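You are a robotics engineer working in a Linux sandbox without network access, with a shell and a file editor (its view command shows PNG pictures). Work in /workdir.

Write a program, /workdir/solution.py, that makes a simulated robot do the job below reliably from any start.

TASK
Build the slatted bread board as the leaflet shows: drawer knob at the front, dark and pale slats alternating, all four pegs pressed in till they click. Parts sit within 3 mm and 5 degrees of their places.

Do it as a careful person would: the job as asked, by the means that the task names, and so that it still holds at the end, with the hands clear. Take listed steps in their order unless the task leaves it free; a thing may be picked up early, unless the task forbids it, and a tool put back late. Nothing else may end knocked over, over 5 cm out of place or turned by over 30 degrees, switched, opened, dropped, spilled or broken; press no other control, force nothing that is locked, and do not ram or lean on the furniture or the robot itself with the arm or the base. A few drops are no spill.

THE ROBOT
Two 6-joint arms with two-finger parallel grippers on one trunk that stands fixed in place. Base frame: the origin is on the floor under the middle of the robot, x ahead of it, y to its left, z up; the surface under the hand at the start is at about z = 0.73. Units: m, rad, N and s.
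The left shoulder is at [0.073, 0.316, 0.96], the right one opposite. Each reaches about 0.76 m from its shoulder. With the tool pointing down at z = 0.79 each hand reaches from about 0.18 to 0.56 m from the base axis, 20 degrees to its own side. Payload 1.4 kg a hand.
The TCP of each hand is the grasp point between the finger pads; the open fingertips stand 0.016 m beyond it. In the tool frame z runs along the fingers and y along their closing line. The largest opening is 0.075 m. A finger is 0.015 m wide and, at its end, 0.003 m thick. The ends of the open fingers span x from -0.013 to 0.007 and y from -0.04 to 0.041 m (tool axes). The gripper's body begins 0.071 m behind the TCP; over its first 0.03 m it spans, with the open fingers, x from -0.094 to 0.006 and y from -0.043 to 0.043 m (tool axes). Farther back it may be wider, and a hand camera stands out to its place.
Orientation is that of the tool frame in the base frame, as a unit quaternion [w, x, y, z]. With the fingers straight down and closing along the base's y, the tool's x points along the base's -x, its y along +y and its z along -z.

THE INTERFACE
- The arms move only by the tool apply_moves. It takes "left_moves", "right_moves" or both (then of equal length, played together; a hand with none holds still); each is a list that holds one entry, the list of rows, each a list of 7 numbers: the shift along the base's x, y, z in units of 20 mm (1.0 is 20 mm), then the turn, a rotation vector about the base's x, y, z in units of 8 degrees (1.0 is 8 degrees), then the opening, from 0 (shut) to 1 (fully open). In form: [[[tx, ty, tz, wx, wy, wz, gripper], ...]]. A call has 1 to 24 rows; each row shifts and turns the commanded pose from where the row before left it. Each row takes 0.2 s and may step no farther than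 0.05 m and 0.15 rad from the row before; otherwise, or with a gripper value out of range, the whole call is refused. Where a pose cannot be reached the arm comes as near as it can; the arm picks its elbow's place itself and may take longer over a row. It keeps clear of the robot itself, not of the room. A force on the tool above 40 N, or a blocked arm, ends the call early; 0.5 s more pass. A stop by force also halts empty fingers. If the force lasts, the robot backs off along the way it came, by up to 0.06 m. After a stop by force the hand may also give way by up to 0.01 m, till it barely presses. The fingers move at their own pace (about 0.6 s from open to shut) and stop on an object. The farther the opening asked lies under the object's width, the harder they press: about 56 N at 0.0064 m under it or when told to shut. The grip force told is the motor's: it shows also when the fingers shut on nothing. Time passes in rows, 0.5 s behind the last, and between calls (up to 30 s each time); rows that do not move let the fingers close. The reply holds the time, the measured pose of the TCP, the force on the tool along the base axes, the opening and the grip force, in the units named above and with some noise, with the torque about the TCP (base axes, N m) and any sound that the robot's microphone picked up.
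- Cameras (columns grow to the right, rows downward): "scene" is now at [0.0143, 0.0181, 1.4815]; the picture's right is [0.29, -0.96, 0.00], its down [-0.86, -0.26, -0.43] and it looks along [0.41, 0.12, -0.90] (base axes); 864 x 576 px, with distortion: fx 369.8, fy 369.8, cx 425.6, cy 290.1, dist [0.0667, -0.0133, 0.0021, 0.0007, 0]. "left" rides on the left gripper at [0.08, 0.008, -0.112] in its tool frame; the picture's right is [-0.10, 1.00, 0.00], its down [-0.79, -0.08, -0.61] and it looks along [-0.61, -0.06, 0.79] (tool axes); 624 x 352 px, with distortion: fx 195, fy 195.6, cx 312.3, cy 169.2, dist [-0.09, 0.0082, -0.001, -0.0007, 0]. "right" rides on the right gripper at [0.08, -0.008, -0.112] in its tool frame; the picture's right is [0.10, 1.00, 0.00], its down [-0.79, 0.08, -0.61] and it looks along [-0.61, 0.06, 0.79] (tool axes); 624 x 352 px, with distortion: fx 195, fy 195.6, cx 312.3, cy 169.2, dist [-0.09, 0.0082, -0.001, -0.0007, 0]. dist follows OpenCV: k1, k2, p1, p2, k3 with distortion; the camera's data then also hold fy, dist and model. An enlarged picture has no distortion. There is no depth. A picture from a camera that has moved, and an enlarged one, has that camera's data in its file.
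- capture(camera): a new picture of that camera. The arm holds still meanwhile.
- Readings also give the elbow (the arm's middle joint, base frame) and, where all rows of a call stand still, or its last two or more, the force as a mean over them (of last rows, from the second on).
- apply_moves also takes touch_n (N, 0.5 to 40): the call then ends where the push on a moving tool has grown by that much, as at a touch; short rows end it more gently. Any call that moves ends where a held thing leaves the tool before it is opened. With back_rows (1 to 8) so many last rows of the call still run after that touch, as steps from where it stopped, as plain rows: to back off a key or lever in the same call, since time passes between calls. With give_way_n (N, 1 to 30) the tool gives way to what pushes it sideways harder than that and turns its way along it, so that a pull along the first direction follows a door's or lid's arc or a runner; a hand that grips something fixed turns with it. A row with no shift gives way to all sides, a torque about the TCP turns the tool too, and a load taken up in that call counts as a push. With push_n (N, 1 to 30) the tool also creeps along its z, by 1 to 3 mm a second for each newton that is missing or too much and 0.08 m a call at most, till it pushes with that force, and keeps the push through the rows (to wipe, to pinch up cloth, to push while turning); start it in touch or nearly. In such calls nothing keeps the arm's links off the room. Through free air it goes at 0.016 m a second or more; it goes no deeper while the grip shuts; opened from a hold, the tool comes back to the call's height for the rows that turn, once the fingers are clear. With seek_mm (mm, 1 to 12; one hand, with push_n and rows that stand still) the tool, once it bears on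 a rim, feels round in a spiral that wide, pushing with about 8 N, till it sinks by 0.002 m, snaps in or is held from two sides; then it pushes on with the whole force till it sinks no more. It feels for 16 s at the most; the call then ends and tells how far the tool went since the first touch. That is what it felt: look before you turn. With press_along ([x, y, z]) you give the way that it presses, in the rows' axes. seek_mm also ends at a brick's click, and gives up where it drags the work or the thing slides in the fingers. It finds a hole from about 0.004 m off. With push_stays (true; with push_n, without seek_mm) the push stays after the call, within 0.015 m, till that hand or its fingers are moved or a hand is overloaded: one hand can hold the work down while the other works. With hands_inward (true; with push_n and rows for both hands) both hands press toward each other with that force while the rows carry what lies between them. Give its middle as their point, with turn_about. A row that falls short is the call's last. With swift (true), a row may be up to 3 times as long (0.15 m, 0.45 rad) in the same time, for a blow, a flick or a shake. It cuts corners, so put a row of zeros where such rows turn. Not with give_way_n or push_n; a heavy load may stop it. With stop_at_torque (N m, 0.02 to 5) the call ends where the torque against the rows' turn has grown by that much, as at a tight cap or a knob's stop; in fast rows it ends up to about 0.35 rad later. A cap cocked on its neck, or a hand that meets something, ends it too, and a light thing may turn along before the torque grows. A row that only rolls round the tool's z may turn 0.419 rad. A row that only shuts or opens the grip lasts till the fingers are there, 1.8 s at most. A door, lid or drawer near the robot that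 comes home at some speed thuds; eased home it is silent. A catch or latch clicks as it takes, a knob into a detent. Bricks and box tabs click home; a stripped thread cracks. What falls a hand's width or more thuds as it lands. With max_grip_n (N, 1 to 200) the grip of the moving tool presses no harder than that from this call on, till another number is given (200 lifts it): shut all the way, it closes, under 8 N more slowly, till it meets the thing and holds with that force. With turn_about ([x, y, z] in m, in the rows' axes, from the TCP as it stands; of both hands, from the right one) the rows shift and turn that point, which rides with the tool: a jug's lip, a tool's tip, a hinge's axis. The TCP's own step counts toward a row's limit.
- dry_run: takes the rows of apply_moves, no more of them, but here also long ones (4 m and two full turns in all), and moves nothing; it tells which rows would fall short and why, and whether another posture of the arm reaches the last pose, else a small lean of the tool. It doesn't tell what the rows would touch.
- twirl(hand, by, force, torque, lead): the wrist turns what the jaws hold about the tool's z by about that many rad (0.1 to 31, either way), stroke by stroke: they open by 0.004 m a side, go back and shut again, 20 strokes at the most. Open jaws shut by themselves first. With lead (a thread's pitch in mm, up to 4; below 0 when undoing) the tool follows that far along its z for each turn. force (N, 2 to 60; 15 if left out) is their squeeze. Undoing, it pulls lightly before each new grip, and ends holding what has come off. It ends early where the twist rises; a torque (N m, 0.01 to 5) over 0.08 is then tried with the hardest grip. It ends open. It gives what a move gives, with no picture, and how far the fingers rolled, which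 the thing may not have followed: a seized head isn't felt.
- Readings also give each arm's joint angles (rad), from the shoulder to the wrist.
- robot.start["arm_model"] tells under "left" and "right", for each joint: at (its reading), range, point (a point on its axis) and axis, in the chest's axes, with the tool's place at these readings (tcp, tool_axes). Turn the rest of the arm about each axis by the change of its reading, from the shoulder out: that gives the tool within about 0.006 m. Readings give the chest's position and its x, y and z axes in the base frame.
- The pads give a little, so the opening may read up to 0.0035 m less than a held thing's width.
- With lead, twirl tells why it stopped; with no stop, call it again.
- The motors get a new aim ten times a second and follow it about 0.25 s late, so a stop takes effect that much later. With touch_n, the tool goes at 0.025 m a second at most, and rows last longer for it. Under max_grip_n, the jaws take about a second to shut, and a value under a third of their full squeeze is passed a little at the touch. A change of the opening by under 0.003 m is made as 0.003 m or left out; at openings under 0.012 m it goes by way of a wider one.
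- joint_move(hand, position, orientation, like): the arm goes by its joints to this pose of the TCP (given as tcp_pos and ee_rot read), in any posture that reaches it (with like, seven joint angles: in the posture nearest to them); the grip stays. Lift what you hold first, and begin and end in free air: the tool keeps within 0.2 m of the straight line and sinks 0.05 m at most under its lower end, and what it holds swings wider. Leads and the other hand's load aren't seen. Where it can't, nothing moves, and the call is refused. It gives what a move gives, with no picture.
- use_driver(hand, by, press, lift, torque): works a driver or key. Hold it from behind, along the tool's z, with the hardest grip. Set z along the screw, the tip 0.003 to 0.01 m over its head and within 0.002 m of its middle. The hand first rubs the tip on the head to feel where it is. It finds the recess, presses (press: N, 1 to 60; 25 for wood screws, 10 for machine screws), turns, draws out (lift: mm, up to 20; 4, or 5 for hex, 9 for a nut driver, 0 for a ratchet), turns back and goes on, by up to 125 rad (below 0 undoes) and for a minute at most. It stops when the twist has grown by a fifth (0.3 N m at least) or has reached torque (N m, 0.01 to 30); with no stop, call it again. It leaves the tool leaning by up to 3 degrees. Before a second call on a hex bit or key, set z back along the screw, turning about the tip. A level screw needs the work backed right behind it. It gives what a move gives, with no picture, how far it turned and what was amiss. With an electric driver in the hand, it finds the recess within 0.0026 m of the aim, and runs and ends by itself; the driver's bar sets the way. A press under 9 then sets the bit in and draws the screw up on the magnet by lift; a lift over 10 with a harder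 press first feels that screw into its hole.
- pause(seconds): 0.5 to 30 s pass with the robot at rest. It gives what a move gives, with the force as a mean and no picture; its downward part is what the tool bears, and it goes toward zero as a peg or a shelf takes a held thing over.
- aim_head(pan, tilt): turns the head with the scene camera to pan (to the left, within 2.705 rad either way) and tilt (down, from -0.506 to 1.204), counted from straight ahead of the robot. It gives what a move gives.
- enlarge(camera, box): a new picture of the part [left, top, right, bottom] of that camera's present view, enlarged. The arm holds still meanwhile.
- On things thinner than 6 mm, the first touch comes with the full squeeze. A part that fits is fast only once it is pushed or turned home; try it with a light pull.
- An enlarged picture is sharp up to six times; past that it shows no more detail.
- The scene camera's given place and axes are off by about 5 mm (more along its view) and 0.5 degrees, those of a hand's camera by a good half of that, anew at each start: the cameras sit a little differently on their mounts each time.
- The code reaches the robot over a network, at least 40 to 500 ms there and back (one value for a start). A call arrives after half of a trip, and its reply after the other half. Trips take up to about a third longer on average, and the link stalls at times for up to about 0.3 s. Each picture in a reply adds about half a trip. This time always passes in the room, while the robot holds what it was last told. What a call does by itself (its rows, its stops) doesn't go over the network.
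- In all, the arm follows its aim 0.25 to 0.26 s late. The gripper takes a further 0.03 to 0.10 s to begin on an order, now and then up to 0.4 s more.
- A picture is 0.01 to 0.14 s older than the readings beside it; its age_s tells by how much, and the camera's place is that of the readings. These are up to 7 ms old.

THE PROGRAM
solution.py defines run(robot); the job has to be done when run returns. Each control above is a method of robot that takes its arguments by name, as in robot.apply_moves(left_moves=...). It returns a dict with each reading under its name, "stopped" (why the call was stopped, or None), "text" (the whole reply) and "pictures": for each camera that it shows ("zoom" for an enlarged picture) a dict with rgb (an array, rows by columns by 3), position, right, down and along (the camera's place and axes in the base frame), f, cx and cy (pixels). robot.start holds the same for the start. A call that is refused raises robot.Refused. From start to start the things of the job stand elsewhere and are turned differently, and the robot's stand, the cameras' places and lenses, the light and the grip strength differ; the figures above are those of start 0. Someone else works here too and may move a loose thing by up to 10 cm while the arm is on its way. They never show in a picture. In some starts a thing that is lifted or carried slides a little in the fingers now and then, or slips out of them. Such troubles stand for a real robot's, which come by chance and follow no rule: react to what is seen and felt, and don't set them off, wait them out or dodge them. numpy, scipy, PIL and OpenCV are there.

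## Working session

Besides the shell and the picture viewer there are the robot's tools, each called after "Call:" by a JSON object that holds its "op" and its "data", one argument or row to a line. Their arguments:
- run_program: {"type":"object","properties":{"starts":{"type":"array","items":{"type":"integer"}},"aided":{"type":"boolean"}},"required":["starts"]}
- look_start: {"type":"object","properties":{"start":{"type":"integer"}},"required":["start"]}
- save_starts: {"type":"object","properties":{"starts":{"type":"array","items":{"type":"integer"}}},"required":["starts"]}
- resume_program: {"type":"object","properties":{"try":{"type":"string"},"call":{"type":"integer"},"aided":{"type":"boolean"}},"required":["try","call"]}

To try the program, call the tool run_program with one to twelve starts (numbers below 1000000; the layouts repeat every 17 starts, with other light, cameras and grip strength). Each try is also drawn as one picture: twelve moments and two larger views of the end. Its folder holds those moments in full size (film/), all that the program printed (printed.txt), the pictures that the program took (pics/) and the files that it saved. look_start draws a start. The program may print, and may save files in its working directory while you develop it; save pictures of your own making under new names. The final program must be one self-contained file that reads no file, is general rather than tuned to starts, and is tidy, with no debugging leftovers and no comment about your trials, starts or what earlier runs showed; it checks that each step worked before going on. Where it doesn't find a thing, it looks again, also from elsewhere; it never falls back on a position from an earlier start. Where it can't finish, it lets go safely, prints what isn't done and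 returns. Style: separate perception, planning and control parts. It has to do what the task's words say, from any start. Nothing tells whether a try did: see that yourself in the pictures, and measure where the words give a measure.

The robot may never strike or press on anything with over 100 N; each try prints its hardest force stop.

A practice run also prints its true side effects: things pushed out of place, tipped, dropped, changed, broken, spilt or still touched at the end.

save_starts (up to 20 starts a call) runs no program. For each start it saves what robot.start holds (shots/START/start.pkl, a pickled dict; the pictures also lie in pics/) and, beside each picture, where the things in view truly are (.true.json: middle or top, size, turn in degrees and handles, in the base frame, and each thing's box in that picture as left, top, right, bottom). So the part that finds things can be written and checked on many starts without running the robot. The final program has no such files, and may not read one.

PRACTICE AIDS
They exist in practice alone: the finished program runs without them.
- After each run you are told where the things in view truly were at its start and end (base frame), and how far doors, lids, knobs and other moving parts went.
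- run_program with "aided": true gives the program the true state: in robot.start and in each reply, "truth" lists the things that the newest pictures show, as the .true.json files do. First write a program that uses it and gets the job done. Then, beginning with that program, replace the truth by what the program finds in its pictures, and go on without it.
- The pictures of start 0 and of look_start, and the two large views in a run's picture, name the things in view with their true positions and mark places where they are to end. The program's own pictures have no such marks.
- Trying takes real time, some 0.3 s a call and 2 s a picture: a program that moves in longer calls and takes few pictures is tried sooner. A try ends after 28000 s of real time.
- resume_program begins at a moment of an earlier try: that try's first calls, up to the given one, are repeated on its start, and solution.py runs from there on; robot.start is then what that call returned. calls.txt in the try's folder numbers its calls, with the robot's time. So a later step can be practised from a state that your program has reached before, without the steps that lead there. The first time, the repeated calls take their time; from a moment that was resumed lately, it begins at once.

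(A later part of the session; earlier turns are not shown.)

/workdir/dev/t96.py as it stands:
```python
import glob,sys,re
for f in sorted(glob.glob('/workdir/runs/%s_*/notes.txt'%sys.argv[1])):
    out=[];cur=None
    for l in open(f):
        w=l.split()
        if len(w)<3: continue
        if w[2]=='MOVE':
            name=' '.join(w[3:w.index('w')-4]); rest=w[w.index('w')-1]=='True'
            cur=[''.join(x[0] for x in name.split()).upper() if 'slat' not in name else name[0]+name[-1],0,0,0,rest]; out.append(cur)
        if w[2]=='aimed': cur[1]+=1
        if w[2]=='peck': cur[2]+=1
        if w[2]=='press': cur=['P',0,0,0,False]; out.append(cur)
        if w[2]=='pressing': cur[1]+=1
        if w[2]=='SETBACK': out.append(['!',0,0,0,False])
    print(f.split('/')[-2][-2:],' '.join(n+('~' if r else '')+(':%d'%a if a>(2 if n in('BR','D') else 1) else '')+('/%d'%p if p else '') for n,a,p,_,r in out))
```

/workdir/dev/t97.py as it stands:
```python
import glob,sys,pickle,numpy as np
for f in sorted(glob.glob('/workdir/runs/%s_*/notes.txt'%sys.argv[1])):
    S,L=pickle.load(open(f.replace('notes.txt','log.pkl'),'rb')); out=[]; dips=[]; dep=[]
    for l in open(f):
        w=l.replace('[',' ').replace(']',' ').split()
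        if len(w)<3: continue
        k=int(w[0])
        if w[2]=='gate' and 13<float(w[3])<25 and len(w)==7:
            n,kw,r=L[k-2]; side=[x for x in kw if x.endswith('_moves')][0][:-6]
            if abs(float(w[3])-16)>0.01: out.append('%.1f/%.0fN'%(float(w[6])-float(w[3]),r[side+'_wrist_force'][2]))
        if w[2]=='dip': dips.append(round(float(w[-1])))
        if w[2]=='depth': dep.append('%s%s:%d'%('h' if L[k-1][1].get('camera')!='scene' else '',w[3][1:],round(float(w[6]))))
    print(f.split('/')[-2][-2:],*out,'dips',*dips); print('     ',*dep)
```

Call:
{"op": "run_program", "data": {
  "starts": [109,111,112,114,116,108,103,102,105,110,115,118],
  "aided": true
}}

```text
start 109: the program ran to its end; ended at 1301 s after 681 calls; force stops 0; side effects: none; picture: runs/016_start109/film.png
truly, at the start (base frame, m): bread board base middle [0.503, 0.141, 0.741], turned -90.0 degrees; notched rail middle [0.398, -0.052, 0.755], turned -90.0 degrees; notched rail middle [0.398, -0.118, 0.755], turned -90.0 degrees; back rail middle [0.606, 0.483, 0.755], turned -90.0 degrees; crumb drawer middle [0.398, -0.25, 0.755], turned -90.0 degrees; dark slat middle [0.316, 0.483, 0.752], turned -90.0 degrees; pale slat middle [0.48, 0.483, 0.752], turned -90.0 degrees; dark slat middle [0.357, 0.483, 0.752], turned -90.0 degrees; pale slat middle [0.398, 0.483, 0.752], turned -90.0 degrees; dark slat middle [0.439, 0.483, 0.752], turned -90.0 degrees; pale slat middle [0.562, 0.483, 0.752], turned -90.0 degrees; dark slat middle [0.521, 0.483, 0.752], turned -90.0 degrees; keeper strip middle [0.544, -0.18, 0.75], turned 0.0 degrees; keeper strip middle [0.594, -0.18, 0.75], turned 0.0 degrees; locking peg middle [0.338, 0.323, 0.769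], turned -90.0 degrees; locking peg middle [0.422, 0.314, 0.744], turned 49.0 degrees
truly, at the end (base frame, m): bread board base middle [0.388, 0.13, 0.741], turned -89.0 degrees; notched rail middle [0.386, 0.218, 0.761], turned -88.0 degrees; notched rail middle [0.39, 0.042, 0.761], turned 91.0 degrees; back rail middle [0.49, 0.133, 0.761], turned 92.0 degrees; crumb drawer middle [0.369, 0.131, 0.761], turned -88.0 degrees; dark slat middle [0.466, 0.132, 0.772], turned 91.0 degrees; pale slat middle [0.388, 0.129, 0.772], turned 92.0 degrees; dark slat middle [0.414, 0.131, 0.772], turned 91.0 degrees; pale slat middle [0.44, 0.132, 0.772], turned 91.0 degrees; dark slat middle [0.362, 0.13, 0.772], turned 91.0 degrees; pale slat middle [0.336, 0.128, 0.772], turned -89.0 degrees; dark slat middle [0.31, 0.129, 0.772], turned -88.0 degrees; keeper strip middle [0.39, 0.042, 0.782], turned -89.0 degrees; keeper strip middle [0.386, 0.218, 0.782], turned 91.0 degrees; locking peg middle [0.488, 0.044, 0.768], turned -67.0 degrees; locking peg middle [0.292, 0.04, 0.768], turned 62.0 degrees
done 17 clicked 4 real 4059

start 111: the program ran to its end; ended at 942 s after 627 calls; force stops 0; side effects: none; picture: runs/016_start111/film.png
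truly, at the start (base frame, m): bread board base middle [0.446, 0.089, 0.741], turned -92.0 degrees; notched rail middle [0.258, 0.076, 0.747], turned 179.0 degrees; notched rail middle [0.352, -0.168, 0.755], turned -90.0 degrees; back rail middle [0.548, 0.42, 0.755], turned -90.0 degrees; crumb drawer middle [0.351, -0.3, 0.755], turned -90.0 degrees; dark slat middle [0.258, 0.42, 0.752], turned -90.0 degrees; pale slat middle [0.422, 0.42, 0.752], turned -90.0 degrees; dark slat middle [0.299, 0.42, 0.752], turned -90.0 degrees; pale slat middle [0.34, 0.42, 0.752], turned -90.0 degrees; dark slat middle [0.381, 0.42, 0.752], turned -90.0 degrees; pale slat middle [0.504, 0.42, 0.752], turned -90.0 degrees; dark slat middle [0.463, 0.42, 0.752], turned -90.0 degrees; keeper strip middle [0.498, -0.23, 0.75], turned 0.0 degrees; keeper strip middle [0.548, -0.23, 0.75], turned 0.0 degrees; locking peg middle [0.28, 0.26, 0.769], turned -90.0 degrees; locking peg middle [0.35, 0.26, 0.769], turned -90.0 degrees
truly, at the end (base frame, m): bread board base middle [0.393, 0.069, 0.741], turned -89.0 degrees; notched rail middle [0.394, -0.019, 0.761], turned 91.0 degrees; notched rail middle [0.391, 0.157, 0.761], turned -89.0 degrees; back rail middle [0.495, 0.071, 0.761], turned 91.0 degrees; crumb drawer middle [0.372, 0.069, 0.761], turned -88.0 degrees; dark slat middle [0.471, 0.071, 0.772], turned 91.0 degrees; pale slat middle [0.393, 0.069, 0.772], turned -89.0 degrees; dark slat middle [0.419, 0.069, 0.772], turned 91.0 degrees; pale slat middle [0.445, 0.07, 0.772], turned 91.0 degrees; dark slat middle [0.367, 0.068, 0.772], turned 91.0 degrees; pale slat middle [0.341, 0.068, 0.772], turned -89.0 degrees; dark slat middle [0.315, 0.068, 0.772],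 turned -89.0 degrees; keeper strip middle [0.394, -0.019, 0.782], turned 91.0 degrees; keeper strip middle [0.391, 0.157, 0.782], turned 91.0 degrees; locking peg middle [0.493, -0.017, 0.768], turned -39.0 degrees; locking peg middle [0.489, 0.159, 0.768], turned -89.0 degrees
done 17 clicked 4 real 3300

start 112: the program did not end by itself; ended at 830 s after 623 calls; force stops 0; side effects: none; picture: runs/016_start112/film.png
truly, at the start (base frame, m): bread board base middle [0.489, 0.031, 0.741], turned -92.0 degrees; notched rail middle [0.378, -0.142, 0.755], turned -90.0 degrees; notched rail middle [0.377, -0.208, 0.755], turned -90.0 degrees; back rail middle [0.598, 0.37, 0.755], turned -90.0 degrees; crumb drawer middle [0.377, -0.34, 0.755], turned -90.0 degrees; dark slat middle [0.308, 0.37, 0.752], turned -90.0 degrees; pale slat middle [0.472, 0.37, 0.752], turned -90.0 degrees; dark slat middle [0.349, 0.37, 0.752], turned -90.0 degrees; pale slat middle [0.39, 0.37, 0.752], turned -90.0 degrees; dark slat middle [0.431, 0.37, 0.752], turned -90.0 degrees; pale slat middle [0.554, 0.37, 0.752], turned -90.0 degrees; dark slat middle [0.513, 0.37, 0.752], turned -90.0 degrees; keeper strip middle [0.523, -0.27, 0.75], turned 0.0 degrees; keeper strip middle [0.573, -0.27, 0.75], turned 0.0 degrees; locking peg middle [0.352, 0.191, 0.744], turned -83.0 degrees; locking peg middle [0.397, 0.195, 0.744], turned -10.0 degrees
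truly, at the end (base frame, m): bread board base middle [0.381, 0.028, 0.741], turned -89.0 degrees; notched rail middle [0.379, 0.117, 0.761], turned -89.0 degrees; notched rail middle [0.383, -0.06, 0.761], turned 91.0 degrees; back rail middle [0.483, 0.03, 0.761], turned 91.0 degrees; crumb drawer middle [0.362, 0.028, 0.761], turned -89.0 degrees; dark slat middle [0.459, 0.031, 0.772], turned 91.0 degrees; pale slat middle [0.382, 0.029, 0.772], turned -89.0 degrees; dark slat middle [0.408, 0.03, 0.772], turned -89.0 degrees; pale slat middle [0.434, 0.03, 0.772], turned -89.0 degrees; dark slat middle [0.355, 0.029, 0.772], turned -89.0 degrees; pale slat middle [0.329, 0.027, 0.772], turned -89.0 degrees; dark slat middle [0.303, 0.027, 0.772], turned -89.0 degrees; keeper strip middle [0.383, -0.06, 0.782], turned 91.0 degrees; keeper strip middle [0.379, 0.117, 0.782], turned -89.0 degrees; locking peg middle [0.476, 0.118, 0.793], turned -120.0 degrees; locking peg middle [0.285, -0.062, 0.792], turned 53.0 degrees

start 114: the program ran to its end; ended at 888 s after 639 calls; force stops 0; side effects: none; picture: runs/016_start114/film.png
truly, at the start (base frame, m): bread board base middle [0.46, 0.079, 0.741], turned -94.0 degrees; notched rail middle [0.329, -0.097, 0.755], turned -90.0 degrees; notched rail middle [0.329, -0.163, 0.755], turned -90.0 degrees; back rail middle [0.548, 0.42, 0.755], turned -90.0 degrees; crumb drawer middle [0.328, -0.295, 0.755], turned -90.0 degrees; dark slat middle [0.258, 0.42, 0.752], turned -90.0 degrees; pale slat middle [0.422, 0.42, 0.752], turned -90.0 degrees; dark slat middle [0.299, 0.42, 0.752], turned -90.0 degrees; pale slat middle [0.34, 0.42, 0.752], turned -90.0 degrees; dark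 slat middle [0.381, 0.42, 0.752], turned -90.0 degrees; pale slat middle [0.504, 0.42, 0.752], turned -90.0 degrees; dark slat middle [0.463, 0.42, 0.752], turned -90.0 degrees; keeper strip middle [0.475, -0.226, 0.75], turned 0.0 degrees; keeper strip middle [0.525, -0.226, 0.75], turned 0.0 degrees; locking peg middle [0.28, 0.26, 0.769], turned -90.0 degrees; locking peg middle [0.359, 0.28, 0.744], turned 136.0 degrees
truly, at the end (base frame, m): bread board base middle [0.394, 0.072, 0.741], turned -89.0 degrees; notched rail middle [0.393, 0.16, 0.761], turned -89.0 degrees; notched rail middle [0.395, -0.016, 0.761], turned 91.0 degrees; back rail middle [0.497, 0.074, 0.761], turned 91.0 degrees; crumb drawer middle [0.377, 0.072, 0.761], turned -89.0 degrees; dark slat middle [0.472, 0.074, 0.772], turned 91.0 degrees; pale slat middle [0.395, 0.073, 0.772], turned -89.0 degrees; dark slat middle [0.421, 0.073, 0.772], turned 91.0 degrees; pale slat middle [0.446, 0.074, 0.772], turned 91.0 degrees; dark slat middle [0.369, 0.072, 0.772], turned 91.0 degrees; pale slat middle [0.342, 0.072, 0.772], turned -89.0 degrees; dark slat middle [0.316, 0.072, 0.772], turned -89.0 degrees; keeper strip middle [0.395, -0.016, 0.782], turned -89.0 degrees; keeper strip middle [0.392, 0.16, 0.782], turned 91.0 degrees; locking peg middle [0.494, -0.014, 0.768], turned 179.0 degrees; locking peg middle [0.295, 0.158, 0.768], turned 91.0 degrees
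done 17 clicked 4 real 3150

start 116: the program ran to its end; ended at 1118 s after 663 calls; force stops 0; side effects: none; picture: runs/016_start116/film.png
truly, at the start (base frame, m): bread board base middle [0.448, 0.069, 0.741], turned -94.0 degrees; notched rail middle [0.354, -0.09, 0.755], turned -91.0 degrees; notched rail middle [0.352, -0.156, 0.755], turned -91.0 degrees; back rail middle [0.546, 0.425, 0.755], turned -91.0 degrees; crumb drawer middle [0.349, -0.288, 0.755], turned -91.0 degrees; dark slat middle [0.256, 0.431, 0.752], turned -91.0 degrees; pale slat middle [0.42, 0.428, 0.752], turned -91.0 degrees; dark slat middle [0.297, 0.43, 0.752], turned -91.0 degrees; pale slat middle [0.338, 0.429, 0.752], turned -91.0 degrees; dark slat middle [0.379, 0.429, 0.752], turned -91.0 degrees; pale slat middle [0.502, 0.426, 0.752], turned -91.0 degrees; dark slat middle [0.461, 0.427, 0.752], turned -91.0 degrees; keeper strip middle [0.497, -0.221, 0.75], turned -1.0 degrees; keeper strip middle [0.547, -0.222, 0.75], turned -1.0 degrees; locking peg middle [0.275, 0.27, 0.769], turned -91.0 degrees; locking peg middle [0.345, 0.269, 0.769], turned -91.0 degrees
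truly, at the end (base frame, m): bread board base middle [0.39, 0.08, 0.741], turned -89.0 degrees; notched rail middle [0.389, 0.168, 0.761], turned -89.0 degrees; notched rail middle [0.391, -0.009, 0.761], turned 91.0 degrees; back rail middle [0.493, 0.081, 0.761], turned 91.0 degrees; crumb drawer middle [0.373, 0.081, 0.761], turned -89.0 degrees; dark slat middle [0.468, 0.081, 0.772], turned 91.0 degrees; pale slat middle [0.39, 0.08, 0.772], turned 91.0 degrees; dark slat middle [0.416, 0.08, 0.772], turned 91.0 degrees; pale slat middle [0.442, 0.081, 0.772], turned 91.0 degrees; dark slat middle [0.364, 0.08, 0.772], turned 91.0 degrees; pale slat middle [0.338, 0.08, 0.772], turned -89.0 degrees; dark slat middle [0.312, 0.079, 0.772], turned 91.0 degrees; keeper strip middle [0.391, -0.008, 0.782], turned -90.0 degrees; keeper strip middle [0.389, 0.167, 0.783], turned 90.0 degrees; locking peg middle [0.489, -0.008, 0.768], turned -40.0 degrees; locking peg middle [0.487, 0.168, 0.768], turned -98.0 degrees
done 17 clicked 4 real 3607

start 108: the program ran to its end; ended at 977 s after 666 calls; force stops 0; side effects: none; picture: runs/016_start108/film.png
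truly, at the start (base frame, m): bread board base middle [0.49, 0.01, 0.741], turned -92.0 degrees; notched rail middle [0.324, -0.049, 0.752], turned -179.0 degrees; notched rail middle [0.401, -0.221, 0.755], turned -94.0 degrees; back rail middle [0.598, 0.37, 0.755], turned -90.0 degrees; crumb drawer middle [0.391, -0.353, 0.755], turned -94.0 degrees; dark slat middle [0.308, 0.37, 0.752], turned -90.0 degrees; pale slat middle [0.472, 0.37, 0.752], turned -90.0 degrees; dark slat middle [0.349, 0.37, 0.752], turned -90.0 degrees; pale slat middle [0.39, 0.37, 0.752], turned -90.0 degrees; dark slat middle [0.431, 0.37, 0.752], turned -90.0 degrees; pale slat middle [0.554, 0.37, 0.752], turned -90.0 degrees; dark slat middle [0.513, 0.37, 0.752], turned -90.0 degrees; keeper strip middle [0.542, -0.294, 0.75], turned -4.0 degrees; keeper strip middle [0.592, -0.297, 0.75], turned -4.0 degrees; locking peg middle [0.33, 0.21, 0.769], turned -90.0 degrees; locking peg middle [0.4, 0.21, 0.769], turned -90.0 degrees
truly, at the end (base frame, m): bread board base middle [0.402, 0.023, 0.741], turned -90.0 degrees; notched rail middle [0.401, -0.065, 0.761], turned 90.0 degrees; notched rail middle [0.402, 0.112, 0.761], turned -90.0 degrees; back rail middle [0.504, 0.023, 0.761], turned 90.0 degrees; crumb drawer middle [0.382, 0.025, 0.761], turned -90.0 degrees; dark slat middle [0.48, 0.023, 0.772], turned 90.0 degrees; pale slat middle [0.402, 0.024, 0.772], turned -90.0 degrees; dark slat middle [0.428, 0.024, 0.772], turned -90.0 degrees; pale slat middle [0.454, 0.023, 0.772], turned 90.0 degrees; dark slat middle [0.376, 0.023, 0.772], turned -90.0 degrees; pale slat middle [0.35, 0.024, 0.772], turned -90.0 degrees; dark slat middle [0.324, 0.024, 0.772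], turned -90.0 degrees; keeper strip middle [0.401, -0.065, 0.782], turned 90.0 degrees; keeper strip middle [0.402, 0.111, 0.783], turned 90.0 degrees; locking peg middle [0.5, -0.065, 0.768], turned -100.0 degrees; locking peg middle [0.5, 0.111, 0.768], turned -30.0 degrees
done 17 clicked 4 real 3368

start 103: the program ran to its end; ended at 926 s after 684 calls; force stops 0; side effects: none; picture: runs/016_start103/film.png
truly, at the start (base frame, m): bread board base middle [0.452, 0.078, 0.741], turned -86.0 degrees; notched rail middle [0.262, 0.076, 0.747], turned 162.0 degrees; notched rail middle [0.361, -0.154, 0.755], turned -92.0 degrees; back rail middle [0.548, 0.42, 0.755], turned -90.0 degrees; crumb drawer middle [0.357, -0.286, 0.755], turned -92.0 degrees; dark slat middle [0.258, 0.42, 0.752], turned -90.0 degrees; pale slat middle [0.422, 0.42, 0.752], turned -90.0 degrees; dark slat middle [0.299, 0.42, 0.752], turned -90.0 degrees; pale slat middle [0.34, 0.42, 0.752], turned -90.0 degrees; dark slat middle [0.381, 0.42, 0.752], turned -90.0 degrees; pale slat middle [0.504, 0.42, 0.752], turned -90.0 degrees; dark slat middle [0.463, 0.42, 0.752], turned -90.0 degrees; keeper strip middle [0.506, -0.22, 0.75], turned -2.0 degrees; keeper strip middle [0.556, -0.221, 0.75], turned -2.0 degrees; locking peg middle [0.28, 0.26, 0.769], turned -90.0 degrees; locking peg middle [0.35, 0.26, 0.769], turned -90.0 degrees
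truly, at the end (base frame, m): bread board base middle [0.399, 0.075, 0.741], turned -89.0 degrees; notched rail middle [0.4, -0.013, 0.761], turned 91.0 degrees; notched rail middle [0.398, 0.163, 0.761], turned -89.0 degrees; back rail middle [0.501, 0.076, 0.761], turned 91.0 degrees; crumb drawer middle [0.382, 0.074, 0.761], turned -89.0 degrees; dark slat middle [0.477, 0.077, 0.772], turned 91.0 degrees; pale slat middle [0.399, 0.076, 0.772], turned 91.0 degrees; dark slat middle [0.425, 0.076, 0.772], turned 91.0 degrees; pale slat middle [0.451, 0.076, 0.772], turned 91.0 degrees; dark slat middle [0.373, 0.075, 0.772], turned 91.0 degrees; pale slat middle [0.347, 0.075, 0.772], turned -89.0 degrees; dark slat middle [0.321, 0.074, 0.772], turned -89.0 degrees; keeper strip middle [0.4, -0.013, 0.782], turned 91.0 degrees; keeper strip middle [0.398, 0.163, 0.782], turned 91.0 degrees; locking peg middle [0.498, -0.012, 0.768], turned -39.0 degrees; locking peg middle [0.496, 0.164, 0.768], turned -89.0 degrees
done 17 clicked 4 real 3184

start 102: the program ran to its end; ended at 989 s after 674 calls; force stops 0; side effects: none; picture: runs/016_start102/film.png
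truly, at the start (base frame, m): bread board base middle [0.461, 0.191, 0.741], turned -89.0 degrees; notched rail middle [0.347, -0.002, 0.755], turned -92.0 degrees; notched rail middle [0.345, -0.068, 0.755], turned -92.0 degrees; back rail middle [0.548, 0.52, 0.755], turned -90.0 degrees; crumb drawer middle [0.34, -0.2, 0.755], turned -92.0 degrees; dark slat middle [0.258, 0.52, 0.752], turned -90.0 degrees; pale slat middle [0.422, 0.52, 0.752], turned -90.0 degrees; dark slat middle [0.299, 0.52, 0.752], turned -90.0 degrees; pale slat middle [0.34, 0.52, 0.752], turned -90.0 degrees; dark slat middle [0.381, 0.52, 0.752], turned -90.0 degrees; pale slat middle [0.504, 0.52, 0.752], turned -90.0 degrees; dark slat middle [0.463, 0.52, 0.752], turned -90.0 degrees; keeper strip middle [0.489, -0.135, 0.75], turned -2.0 degrees; keeper strip middle [0.539, -0.136, 0.75], turned -2.0 degrees; locking peg middle [0.28, 0.36, 0.769], turned -90.0 degrees; locking peg middle [0.35, 0.36, 0.769], turned -90.0 degrees
truly, at the end (base frame, m): bread board base middle [0.402, 0.17, 0.741], turned -90.0 degrees; notched rail middle [0.403, 0.258, 0.761], turned -90.0 degrees; notched rail middle [0.401, 0.082, 0.761], turned 90.0 degrees; back rail middle [0.504, 0.17, 0.761], turned 89.0 degrees; crumb drawer middle [0.383, 0.171, 0.761], turned -90.0 degrees; dark slat middle [0.48, 0.169, 0.772], turned -90.0 degrees; pale slat middle [0.402, 0.17, 0.772], turned -90.0 degrees; dark slat middle [0.428, 0.169, 0.772], turned -90.0 degrees; pale slat middle [0.454, 0.169, 0.772], turned -90.0 degrees; dark slat middle [0.376, 0.171, 0.772], turned 90.0 degrees; pale slat middle [0.35, 0.171, 0.772], turned 90.0 degrees; dark slat middle [0.324, 0.171, 0.772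], turned 89.0 degrees; keeper strip middle [0.401, 0.082, 0.782], turned -90.0 degrees; keeper strip middle [0.402, 0.258, 0.782], turned 90.0 degrees; locking peg middle [0.499, 0.082, 0.768], turned -60.0 degrees; locking peg middle [0.5, 0.258, 0.768], turned -91.0 degrees
done 17 clicked 4 real 3661

start 105: the program ran to its end; ended at 1276 s after 733 calls; force stops 0; side effects: none; picture: runs/016_start105/film.png
truly, at the start (base frame, m): bread board base middle [0.499, 0.033, 0.741], turned -92.0 degrees; notched rail middle [0.322, 0.014, 0.747], turned -164.0 degrees; notched rail middle [0.397, -0.228, 0.755], turned 91.0 degrees; back rail middle [0.598, 0.37, 0.755], turned -90.0 degrees; crumb drawer middle [0.402, -0.349, 0.755], turned -91.0 degrees; dark slat middle [0.308, 0.37, 0.752], turned -90.0 degrees; pale slat middle [0.472, 0.37, 0.752], turned -90.0 degrees; dark slat middle [0.349, 0.37, 0.752], turned -90.0 degrees; pale slat middle [0.39, 0.37, 0.752], turned -90.0 degrees; dark slat middle [0.431, 0.37, 0.752], turned -90.0 degrees; pale slat middle [0.554, 0.37, 0.752], turned -90.0 degrees; dark slat middle [0.513, 0.37, 0.752], turned -90.0 degrees; keeper strip middle [0.55, -0.281, 0.75], turned -1.0 degrees; keeper strip middle [0.6, -0.282, 0.75], turned -1.0 degrees; locking peg middle [0.33, 0.21, 0.769], turned -90.0 degrees; locking peg middle [0.4, 0.21, 0.769], turned -90.0 degrees
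truly, at the end (base frame, m): bread board base middle [0.379, 0.023, 0.741], turned -89.0 degrees; notched rail middle [0.377, 0.112, 0.761], turned -89.0 degrees; notched rail middle [0.381, -0.065, 0.761], turned 91.0 degrees; back rail middle [0.481, 0.025, 0.761], turned 91.0 degrees; crumb drawer middle [0.359, 0.024, 0.761], turned -88.0 degrees; dark slat middle [0.457, 0.025, 0.772], turned 91.0 degrees; pale slat middle [0.379, 0.023, 0.772], turned -89.0 degrees; dark slat middle [0.405, 0.024, 0.772], turned -89.0 degrees; pale slat middle [0.431, 0.023, 0.772], turned -89.0 degrees; dark slat middle [0.353, 0.023, 0.772], turned -89.0 degrees; pale slat middle [0.327, 0.023, 0.772], turned -89.0 degrees; dark slat middle [0.301, 0.023, 0.772], turned -89.0 degrees; keeper strip middle [0.38, -0.065, 0.782], turned 91.0 degrees; keeper strip middle [0.377, 0.111, 0.782], turned 91.0 degrees; locking peg middle [0.479, -0.063, 0.768], turned -179.0 degrees; locking peg middle [0.476, 0.113, 0.768], turned -119.0 degrees
done 17 clicked 4 real 4051

start 110: the program ran to its end; ended at 832 s after 603 calls; force stops 0; side effects: none; picture: runs/016_start110/film.png
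truly, at the start (base frame, m): bread board base middle [0.437, 0.058, 0.741], turned -88.0 degrees; notched rail middle [0.259, 0.01, 0.752], turned 1.0 degrees; notched rail middle [0.354, -0.172, 0.755], turned -95.0 degrees; back rail middle [0.548, 0.42, 0.755], turned -90.0 degrees; crumb drawer middle [0.343, -0.303, 0.755], turned -95.0 degrees; dark slat middle [0.258, 0.42, 0.752], turned -90.0 degrees; pale slat middle [0.422, 0.42, 0.752], turned -90.0 degrees; dark slat middle [0.299, 0.42, 0.752], turned -90.0 degrees; pale slat middle [0.34, 0.42, 0.752], turned -90.0 degrees; dark slat middle [0.381, 0.42, 0.752], turned -90.0 degrees; pale slat middle [0.504, 0.42, 0.752], turned -90.0 degrees; dark slat middle [0.463, 0.42, 0.752], turned -90.0 degrees; keeper strip middle [0.495, -0.245, 0.75], turned -5.0 degrees; keeper strip middle [0.545, -0.249, 0.75], turned -5.0 degrees; locking peg middle [0.28, 0.26, 0.769], turned -90.0 degrees; locking peg middle [0.35, 0.26, 0.769], turned -90.0 degrees
truly, at the end (base frame, m): bread board base middle [0.391, 0.067, 0.741], turned -91.0 degrees; notched rail middle [0.389, -0.021, 0.761], turned 89.0 degrees; notched rail middle [0.392, 0.156, 0.761], turned -91.0 degrees; back rail middle [0.493, 0.065, 0.761], turned 89.0 degrees; crumb drawer middle [0.372, 0.068, 0.761], turned -91.0 degrees; dark slat middle [0.469, 0.066, 0.772], turned 89.0 degrees; pale slat middle [0.391, 0.068, 0.772], turned -91.0 degrees; dark slat middle [0.417, 0.067, 0.772], turned 89.0 degrees; pale slat middle [0.443, 0.066, 0.772], turned 89.0 degrees; dark slat middle [0.365, 0.069, 0.772], turned 89.0 degrees; pale slat middle [0.339, 0.069, 0.772], turned -91.0 degrees; dark slat middle [0.313, 0.07, 0.772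], turned -91.0 degrees; keeper strip middle [0.389, -0.021, 0.782], turned 88.0 degrees; keeper strip middle [0.393, 0.155, 0.782], turned 89.0 degrees; locking peg middle [0.487, -0.023, 0.768], turned -52.0 degrees; locking peg middle [0.491, 0.153, 0.768], turned -161.0 degrees
done 17 clicked 4 real 2915

start 115: the program ran to its end; ended at 877 s after 632 calls; force stops 0; side effects: none; picture: runs/016_start115/film.png
truly, at the start (base frame, m): bread board base middle [0.544, -0.02, 0.741], turned -82.0 degrees; notched rail middle [0.431, -0.205, 0.755], turned -86.0 degrees; notched rail middle [0.435, -0.271, 0.755], turned -86.0 degrees; back rail middle [0.649, 0.331, 0.755], turned -89.0 degrees; crumb drawer middle [0.444, -0.403, 0.755], turned -86.0 degrees; dark slat middle [0.359, 0.325, 0.752], turned -89.0 degrees; pale slat middle [0.523, 0.329, 0.752], turned -89.0 degrees; dark slat middle [0.4, 0.326, 0.752], turned -89.0 degrees; pale slat middle [0.441, 0.327, 0.752], turned -89.0 degrees; dark slat middle [0.482, 0.328, 0.752], turned -89.0 degrees; pale slat middle [0.605, 0.33, 0.752], turned -89.0 degrees; dark slat middle [0.564, 0.329, 0.752], turned -89.0 degrees; keeper strip middle [0.585, -0.323, 0.75], turned 4.0 degrees; keeper strip middle [0.635, -0.32, 0.75], turned 4.0 degrees; locking peg middle [0.385, 0.165, 0.769], turned -89.0 degrees; locking peg middle [0.455, 0.167, 0.769], turned -89.0 degrees
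truly, at the end (base frame, m): bread board base middle [0.405, -0.021, 0.741], turned -84.0 degrees; notched rail middle [0.414, -0.109, 0.761], turned 96.0 degrees; notched rail middle [0.396, 0.067, 0.761], turned -84.0 degrees; back rail middle [0.507, -0.011, 0.761], turned 96.0 degrees; crumb drawer middle [0.386, -0.021, 0.761], turned -85.0 degrees; dark slat middle [0.483, -0.012, 0.772], turned -84.0 degrees; pale slat middle [0.405, -0.022, 0.772], turned 96.0 degrees; dark slat middle [0.431, -0.018, 0.772], turned -84.0 degrees; pale slat middle [0.457, -0.016, 0.772], turned -84.0 degrees; dark slat middle [0.38, -0.023, 0.772], turned -84.0 degrees; pale slat middle [0.354, -0.026, 0.772], turned -84.0 degrees; dark slat middle [0.328, -0.029, 0.772], turned -84.0 degrees; keeper strip middle [0.414, -0.109, 0.782], turned -84.0 degrees; keeper strip middle [0.397, 0.067, 0.782], turned 96.0 degrees; locking peg middle [0.512, -0.099, 0.768], turned -94.0 degrees; locking peg middle [0.494, 0.077, 0.768], turned -53.0 degrees
done 17 clicked 4 real 3114

start 118: the program ran to its end; ended at 1112 s after 731 calls; force stops 0; side effects: none; picture: runs/016_start118/film.png
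truly, at the start (base frame, m): bread board base middle [0.433, 0.149, 0.741], turned -89.0 degrees; notched rail middle [0.33, -0.05, 0.755], turned -85.0 degrees; notched rail middle [0.336, -0.115, 0.755], turned -85.0 degrees; back rail middle [0.555, 0.481, 0.755], turned -91.0 degrees; crumb drawer middle [0.347, -0.247, 0.755], turned -85.0 degrees; dark slat middle [0.265, 0.485, 0.752], turned -91.0 degrees; pale slat middle [0.429, 0.483, 0.752], turned -91.0 degrees; dark slat middle [0.306, 0.485, 0.752], turned -91.0 degrees; pale slat middle [0.347, 0.484, 0.752], turned -91.0 degrees; dark slat middle [0.388, 0.484, 0.752], turned -91.0 degrees; pale slat middle [0.511, 0.482, 0.752], turned -91.0 degrees; dark slat middle [0.47, 0.482, 0.752], turned -91.0 degrees; keeper strip middle [0.486, -0.164, 0.75], turned 5.0 degrees; keeper strip middle [0.536, -0.16, 0.75], turned 5.0 degrees; locking peg middle [0.276, 0.345, 0.744], turned 7.0 degrees; locking peg middle [0.347, 0.303, 0.744], turned -2.0 degrees
truly, at the end (base frame, m): bread board base middle [0.399, 0.129, 0.741], turned -87.0 degrees; notched rail middle [0.393, 0.217, 0.761], turned -87.0 degrees; notched rail middle [0.404, 0.041, 0.761], turned 93.0 degrees; back rail middle [0.501, 0.135, 0.761], turned 93.0 degrees; crumb drawer middle [0.38, 0.128, 0.761], turned -86.0 degrees; dark slat middle [0.476, 0.134, 0.772], turned 93.0 degrees; pale slat middle [0.398, 0.128, 0.772], turned 93.0 degrees; dark slat middle [0.425, 0.131, 0.772], turned 93.0 degrees; pale slat middle [0.451, 0.132, 0.772], turned 93.0 degrees; dark slat middle [0.373, 0.128, 0.772], turned 93.0 degrees; pale slat middle [0.346, 0.126, 0.772], turned 93.0 degrees; dark slat middle [0.321, 0.124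, 0.772], turned 94.0 degrees; keeper strip middle [0.404, 0.041, 0.782], turned -87.0 degrees; keeper strip middle [0.393, 0.216, 0.782], turned 93.0 degrees; locking peg middle [0.502, 0.047, 0.768], turned -136.0 degrees; locking peg middle [0.491, 0.222, 0.768], turned -108.0 degrees
done 17 clicked 4 real 3677
```

```bash
cd /workdir/runs/016_start112; ls -la . | head -20; tail -30 notes.txt; tail -8 calls.txt; cat printed.txt; cd ../../dev; python3 t96.py 016
```

```text
total 1676
drwxr-xr-x  4 agent agent    4096 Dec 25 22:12 .
drwxr-xr-x 94 agent agent    4096 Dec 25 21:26 ..
-rw-r--r--  1 agent agent   13834 Jan  1  1970 calls.txt
drwxr-xr-x  2 agent agent    4096 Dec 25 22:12 film
-rw-r--r--  1 agent agent 1488138 Jan  1  1970 film.png
-rw-r--r--  1 agent agent   24856 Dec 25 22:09 notes.txt
drwxr-xr-x  2 agent agent   20480 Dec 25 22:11 pics
-rw-r--r--  1 agent agent       0 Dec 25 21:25 printed.txt
-rw-r--r--  1 agent agent  139653 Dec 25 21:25 solution.py
586 785 MOVE front right peg left 4.25 0 False w 16.00 p 50.00
589 793 seen peg 1.00 1.00 [ 0.1  0.  -0.1  0.  -0.1 -0. ]
591 795 seen peg 0.92 0.92 [-0.2  0.  -0.1 -0.   0.4 -0. ]
593 797 shut 14.60 [-0.3 -0.   0.5  0.2 -0.  -0.1]
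595 799 held 1.00 [23] [-0.2 -0.  -0.3  0.  -0.4 -0.1]
598 808 seen base 0.71 0.71 [ 0.3 -1.2 -0.   0.  -0.  -0.1]
599 808 second [  0.7 994. ] [0.6 0.5 0.7]
599 808 seen keeper 0.98 0.98 [-0.5  0.1  0.  -0.   0.  -0.4]
599 808 held 0.84 [27 35] [ 1.4 -0.2 -0.2 -0.1 -1.3  0. ]
602 810 second [  0.7 905. ] [0.7 0.5 0.6]
602 810 seen keeper 0.99 0.99 [-0.6  0.5  0.   0.   0.  -0.1]
602 810 held 0.81 [51 21] [ 0.2  0.1  0.9  0.1  0.7 -0. ]
604 813 aimed [-0.2 -0.2 -0.8]
605 817 felt [ 0.6 -0.4 19.6]
606 817 gate 23.20 [ 0.  -0.3 18.5]
609 818 second [  0.7 961. ] [0.6 0.4 0. ]
609 818 seen keeper 0.97 0.97 [-0.1  0.5 -0.   0.   0.   0.9]
609 818 refit [ 1. 45.] [-0.3 -0.6  0.1]
609 818 peck [0.3 0. ] hole [ 1.7 -0.5] gap [ 0.1 -0.9] play [0. 0.]
614 821 second [  0.7 967. ] [ 0.6  0.4 -0. ]
614 821 seen keeper 1.00 1.00 [ 1.   0.7 -0.  -0.   0.  -0.1]
614 821 refit [ 0.8 47. ] [-0.6 -0.6 -0.1]
614 821 peck [0.3 0. ] hole [ 0.9 -0.6] gap [ 0.3 -1.1] play [-0.5  0.1]
615 823 dip [ 87.1 -99.3  51.4] 0.00 [ 0.4 -0.7  0.9]
616 824 dip [ 87.2 -99.   48.6] -0.68 [-0.3  0.4  0.6]
617 825 dip [ 87.8 -99.3  45.9] -1.09 [-2.4  1.5 -0.8]
618 826 dip [ 88.1 -99.4  43.3] -1.50 [-0.8  1.5  1. ]
618 826 felt [-1.4 -0.1 13.3]
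619 826 gate 16.00 [-2.8 -3.1 12.8]
623 830 depth 0.78 [ 88.  -98.   33.6]
616 823.9 s apply_moves
617 824.8 s apply_moves
618 825.8 s apply_moves
619 825.8 s enlarge
620 827.6 s apply_moves
621 828.9 s apply_moves
622 830.1 s apply_moves
623 830.2 s enlarge
02 RR~ RR LR BR D d7 d5 d3 d1 p6 p4 p2 RK LK~ LK BRP/2 BLP/2 FRP/5 FLP~ FLP/8 P:4 P:4 P:5 P:6
03 RR LR BR D ! D d7 d5 d3 d1 p6 p4 p2 RK LK~ LK BRP:2/2 BLP/2 FRP/2 FLP~ FLP:2/2 P:3 P:4 P:4 P:6
05 RR ! RR ! LR~ RR ! ! ! ! LR BR:3 D d7 d5 d3 d1 p6 p4 p2 RK LK~ LK BRP:2/2 BLP/2 FRP/2 FLP/2 P:4 P:4 P:4 P:5
08 RR LR BR:4 D:3 d7 d5 d3:3 d1 p6 p4 p2 RK LK~ LK ! LK ! LK BRP/1 BLP/2 FRP/1 FLP~ FLP/1 P:3 P:3 P:4 P:5
09 RR~ ! RR~ RR LR BR:3 D d7 d5 d3 d1 p6 p4 p2 RK LK~ LK BRP/2 BLP/2 FRP~ FRP/2 FLP~ FLP/2 P:4 P:4 P:5 P:9
10 LR RR BR D d7 d5 d3 d1 p6 p4 p2 RK LK~ LK BRP/2 BLP/2 FRP:2/2 FLP/2 P:4 P:4 P:4 P:7
11 RR:3 LR BR D d7 d5 d3 d1 p6 p4 p2 RK LK~ LK BRP/2 BLP/2 FRP/2 FLP~ FLP/2 P:4 P:4 P:4 P:6
12 RR~ LR~ RR LR:2 BR:5 D ! ! ! d7 d5 d3 d1 p6 p4 p2 RK LK BRP/2 BLP~ BLP/2 FRP~ FRP/2
14 RR~ RR LR BR D d7:2 d5 d3 d1 p6 p4 p2 RK LK~ LK BRP/2 BLP/1 FRP/2 FLP~ FLP:2/2 P:5 P:4 P:5 P:6
15 RR~ RR LR BR D d7 d5 d3 d1 p6 p4 p2 RK~ RK LK~ LK BRP/4 BLP/2 FRP/2 FLP/1 P:4 P:4 P:6 P:4
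16 RR~ RR LR BR:4 D d7:2 d5 d3 d1 p6 p4 p2 RK LK~ LK ! LK ! LK BRP/2 BLP/2 FRP/2 FLP/2 P:3 P:4 P:5 P:6
18 RR LR BR D d7 d5 d3:2 d1 ! d7 p6 p4 p2 RK LK~ LK BRP~ BRP/2 BLP~ BLP/2 FRP~ FRP/4 FLP~ FLP/4 P:3 P:4 P:5 P:5
```

View /workdir/runs/016_start112/film.png

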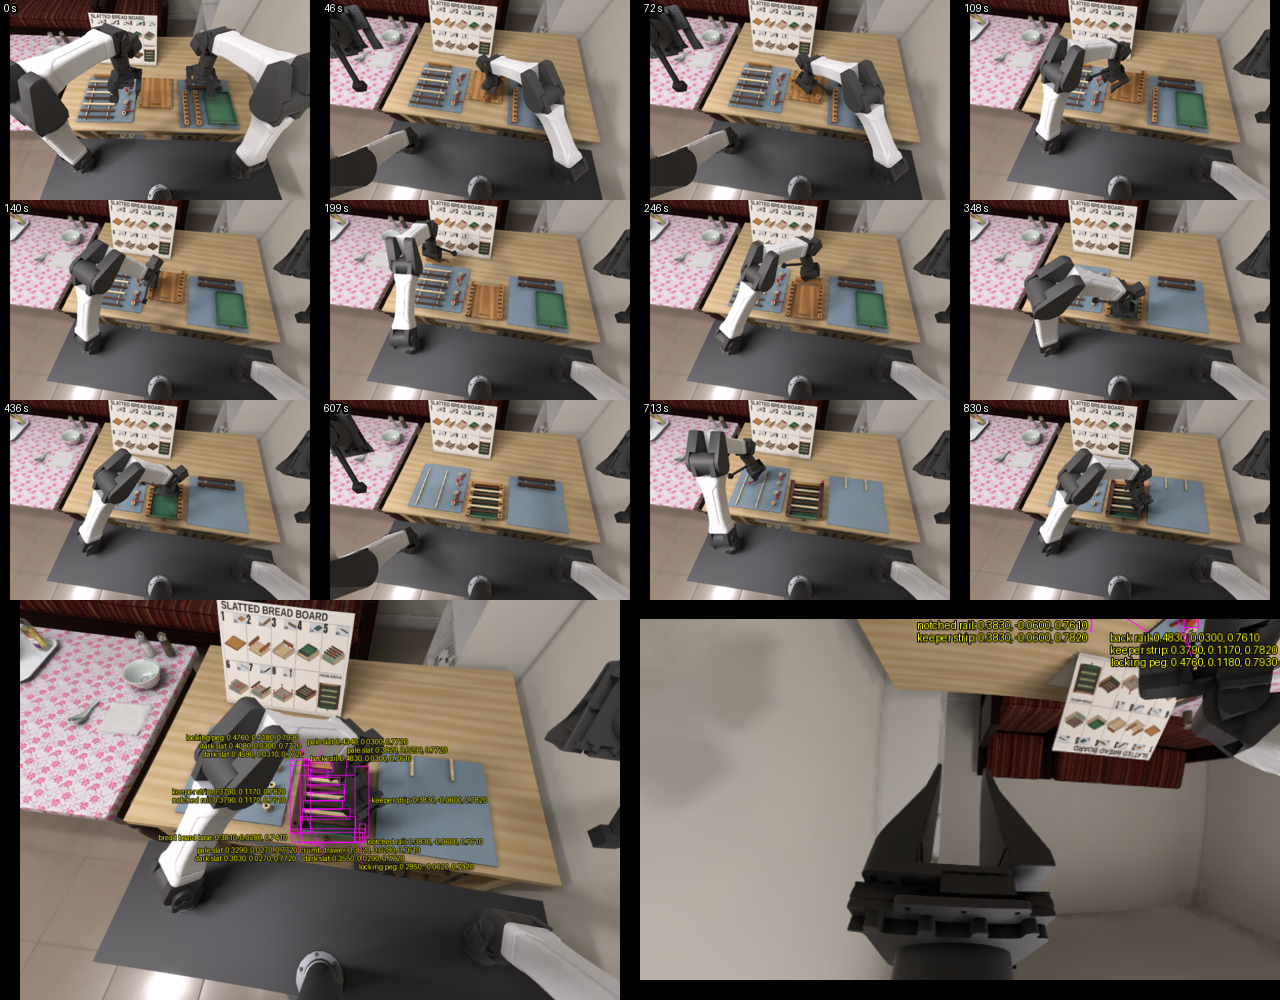

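```bash
cd /workdir/runs; grep -H "SETBACK\|STOP\|pivoted\|blocked\|REACH\|thud\|SLIDE" 016_*/notes.txt | sed 's/016_start//; s/.notes.txt//' | cut -c1-150; cd ../dev; python3 t97.py 016 2>&1 | cut -c1-200 | head -8
```

```text
103:147 197 pivoted [ 2.4  0.5 18.5  5.4  1.1  4.6]
103:152 204 SETBACK something holds the right hand back
103:159 213 STOP stopped in row 5 (right hand): the force on the tool changed by as much as was asked; the 
103:436 622 blocked 7.20
105:19 30 SETBACK the rail isn't where it was
105:35 57 STOP stopped in row 15 (right hand): the held thing left the tool; the commanded pose is now th
105:35 57 SETBACK the rail slipped out of the fingers
105:97 176 SETBACK no way was found to fit the left rail
105:115 248 SETBACK no way was found to fit the left rail
105:133 318 SETBACK no way was found to fit the left rail
105:151 388 SETBACK no way was found to fit the left rail
108:161 226 pivoted [-1.9 -0.3 33.8 -3.3  1.4 10.9]
108:250 360 pivoted [-0.1  0.6  3.3  0.   0.6  5.7]
108:410 607 STOP stopped in row 6 (right hand): the held thing left the tool; the commanded pose is now the
108:410 607 SETBACK the keeper slipped out of the fingers
108:419 619 SETBACK the keeper isn't where it was
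109:19 42 SETBACK the rail isn't where it was
110:461 655 blocked 11.60
112:239 320 SETBACK a part isn't in its place
112:243 320 SLIDE drawer [-0.5 -1.4  0.  -0.  -0.   0.7]
112:256 340 SETBACK a part isn't in its place
112:260 340 SLIDE drawer [-0.3 -2.4  0.   0.   0.   0. ]
112:273 362 SETBACK a part isn't in its place
112:277 362 SLIDE drawer [-0.3 -2.3  0.   0.   0.   0.1]
114:184 261 pivoted [-1.8  0.7  8.2 -3.   0.6  7.1]
114:530 745 blocked 9.60
116:208 338 pivoted [-0.3  1.8  5.5  0.5  1.8  2.5]
116:402 701 STOP stopped in row 6 (left hand): the held thing left the tool; the commanded pose is now the 
116:402 701 SETBACK the keeper slipped out of the fingers
116:411 716 SETBACK the keeper isn't where it was
118:264 417 SETBACK a part isn't in its place
02 -2.8/0N -4.0/0N -4.6/1N -2.5/1N dips 1 0 1 0 0 0 1 1 1 5 14 0 9 1 6 2 1 3 9 0 5 11 1 9 12 0 2 1 1
      h.86:32 h.90:33 h.85:31 h.64:32 .90:30 .90:32 .81:35 .91:29 .88:7 .83:7 .89:9 .91:9
Traceback (most recent call last):
  File "/workdir/dev/t97.py", line 9, in <module>
    n,kw,r=L[k-2]; side=[x for x in kw if x.endswith('_moves')][0][:-6]
                        ~~~~~~~~~~~~~~~~~~~~~~~~~~~~~~~~~~~~~~~^^^
IndexError: list index out of range
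```

```bash
cd /workdir/runs; awk '$1<=215' 016_start105/notes.txt | grep -v " try \| second \| slid \[" | cut -c1-150
```

```text
11 9 MOVE right rail right 1.14 0 False w 24.00 p 15.00
19 30 seen rail 0.16 0.18 [ 5.1  0.8 -0.  -0.   0.  -0.4]
19 30 SETBACK the rail isn't where it was
26 38 board 0.85 [ 0. -0.  0.  0.  0.  0.] [ 0. -0.  0.]
26 38 found rail [307.4  14.2 747. ] -164.18 [-0.   0.  57.3]
26 38 MOVE right rail right 0.85 0 False w 24.00 p 10.00
28 46 seen rail 0.75 0.75 [-0.3  0.1 -0.   0.   0.  -0.1]
30 48 seen rail 0.73 0.73 [ 0.   0.3 -0.   0.   0.   0. ]
32 51 shut 23.80 [ 0.2 -0.1 -0.2 -0.1  0.3 -0. ]
34 53 held 0.74 [116] [-0.7 -0.3 -0.2 -0.2  0.   0.4]
35 57 STOP stopped in row 15 (right hand): the held thing left the tool; the commanded pose is now th
35 57 SETBACK the rail slipped out of the fingers
42 63 board 0.84 [-0.2  0.   0.   0.  -0.  -0. ] [-0.2  0.  -0. ]
42 63 gone rail [  0.1 480. ] 0 [476.  -32.3 787.5]
42 63 MOVE left rail right 6.71 0 True w 24.00 p 5.00
44 89 seen rail 0.90 0.90 [ 0.1  0.   0.  -0.  -0.  -0.2]
46 91 seen rail 0.90 0.90 [ 0.4  0.2  0.  -0.   0.   0.1]
49 95 shut 23.80 [ 0.   0.7  0.2  0.2  0.2 -0. ]
51 97 held 0.98 [103] [ 0.4 -0.3 -0.  -0.  -0.3  0. ]
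53 101 held 0.67 [117] [ 0.2  0.1 -0.5 -0.   3.6 -0.2]
53 101 slid? 0.72 [114] [-1.2  0.3  0.5  0.5  5.  -0.2]
57 107 MOVE right rail right 1.20 0 False w 24.00 p 5.00
59 109 seen rail 0.62 0.63 [-0.5 -2.2  0.   0.   0.   0.4]
61 111 seen rail 0.65 0.65 [ 0.2 -0.4  0.  -0.   0.   0.1]
63 114 shut 23.80 [-0.3 -0.2 -1.1 -0.2 -0.1  0. ]
65 115 held 0.78 [91] [-0.1 -0.3  0.7  0.2 -2.2  0.3]
67 119 seen base 0.64 0.65 [ 0.2  0.1  0.  -0.  -0.   0.1]
68 119 held 0.72 [89 12] [ 0.3  0.   0.1 -0.2  3.5  0.1]
71 122 seen base 0.73 0.73 [-0.  -0.8 -0.   0.  -0.   0.1]
72 122 held 0.91 [125   0] [-0.8  0.   0.4 -0.2  0.9  0.1]
74 124 aimed [ 0.1 -0.3  0.4  0.1  0.3  0.8]
75 126 felt [ 0.6 -0.   0.5  0.6  0.5  0.1]
76 126 gate 2.50 [0.8 0.2 0.5 0.8 0.6 0.7 0.8 0.2 0.5]
97 176 SETBACK no way was found to fit the left rail
103 183 board 0.74 [-0.1  0.9  0.   0.   0.  -0. ] [0.1 0.2 0.1]
103 183 check rail 0.78 [-0.5 -0.1 -0.2]
103 183 gone rail [  0.1 639. ] 0 [367.7 -79.6 748.1]
115 248 SETBACK no way was found to fit the left rail
121 255 board 0.75 [ 0. -0.  0.  0.  0.  0.] [ 0. -0.  0.]
121 255 gone rail [  0.2 641. ] 0 [367.5 -79.6 748.5]
133 318 SETBACK no way was found to fit the left rail
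139 324 board 0.75 [ 0. -0.  0.  0.  0. -0.] [ 0. -0. -0.]
139 324 gone rail [  0.2 325. ] 0 [367.1 -77.4 748.1]
151 388 SETBACK no way was found to fit the left rail
157 395 board 0.74 [ 0. -0.  0.  0.  0.  0.] [ 0. -0.  0.]
157 395 gone rail [  0.2 647. ] 0 [366.8 -79.6 748.2]
172 468 MOVE left rail left 0.52 0 False w 24.00 p 5.00
175 479 seen rail 0.73 0.73 [-7.6  1.1  0.5  1.2 12.8 -0.2]
177 481 seen rail 0.82 0.82 [-0.6 -0.  -0.  -0.   0.9 -0. ]
179 484 shut 23.80 [-0.2  0.1 -0.6 -0.2 -0.2  0.2]
181 486 held 0.98 [110] [ 0.5 -0.1  0.3  0.   0.1  0.1]
183 492 seen base 0.91 0.91 [ 0.1  0.5  0.   0.  -0.   0. ]
184 492 held 0.75 [110  53] [ 0.  -0.  -0.1 -0.1 -0.1  0. ]
186 494 seen base 0.90 0.90 [ 0.  -0.1  0.   0.  -0.  -0. ]
187 494 held 0.73 [146  50] [ 0.   0.   0.2 -0.1  0.1 -0.1]
188 496 aimed [-0.1 -0.1 -0.1 -0.1  0.  -0.9]
189 497 felt [ 0.1 -0.1  0.1  0.1  0.3  0.3]
190 497 gate 2.50 [0.5 0.5 0.3 0.5 0.8 0.4 0.5 0.7 0.4]
194 506 board 0.72 [ 0.  -0.3  0.   0.   0.  -0.1] [ 0.2  0.  -0.1]
194 506 check rail 0.74 [-0.4  0.2  0.2]
194 506 DRAG left 1.44 [  16.4 -124.9   -0.1   -0.    -0.     1.5]
196 510 seen base 0.89 0.89 [ 0.1  0.3  0.  -0.  -0.  -0. ]
198 512 seen base 0.87 0.87 [-0.2  0.1  0.  -0.  -0.   0. ]
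200 515 shut 23.80 [-0.7 -0.5 -0.2  0.  -0.2  0.1]
```

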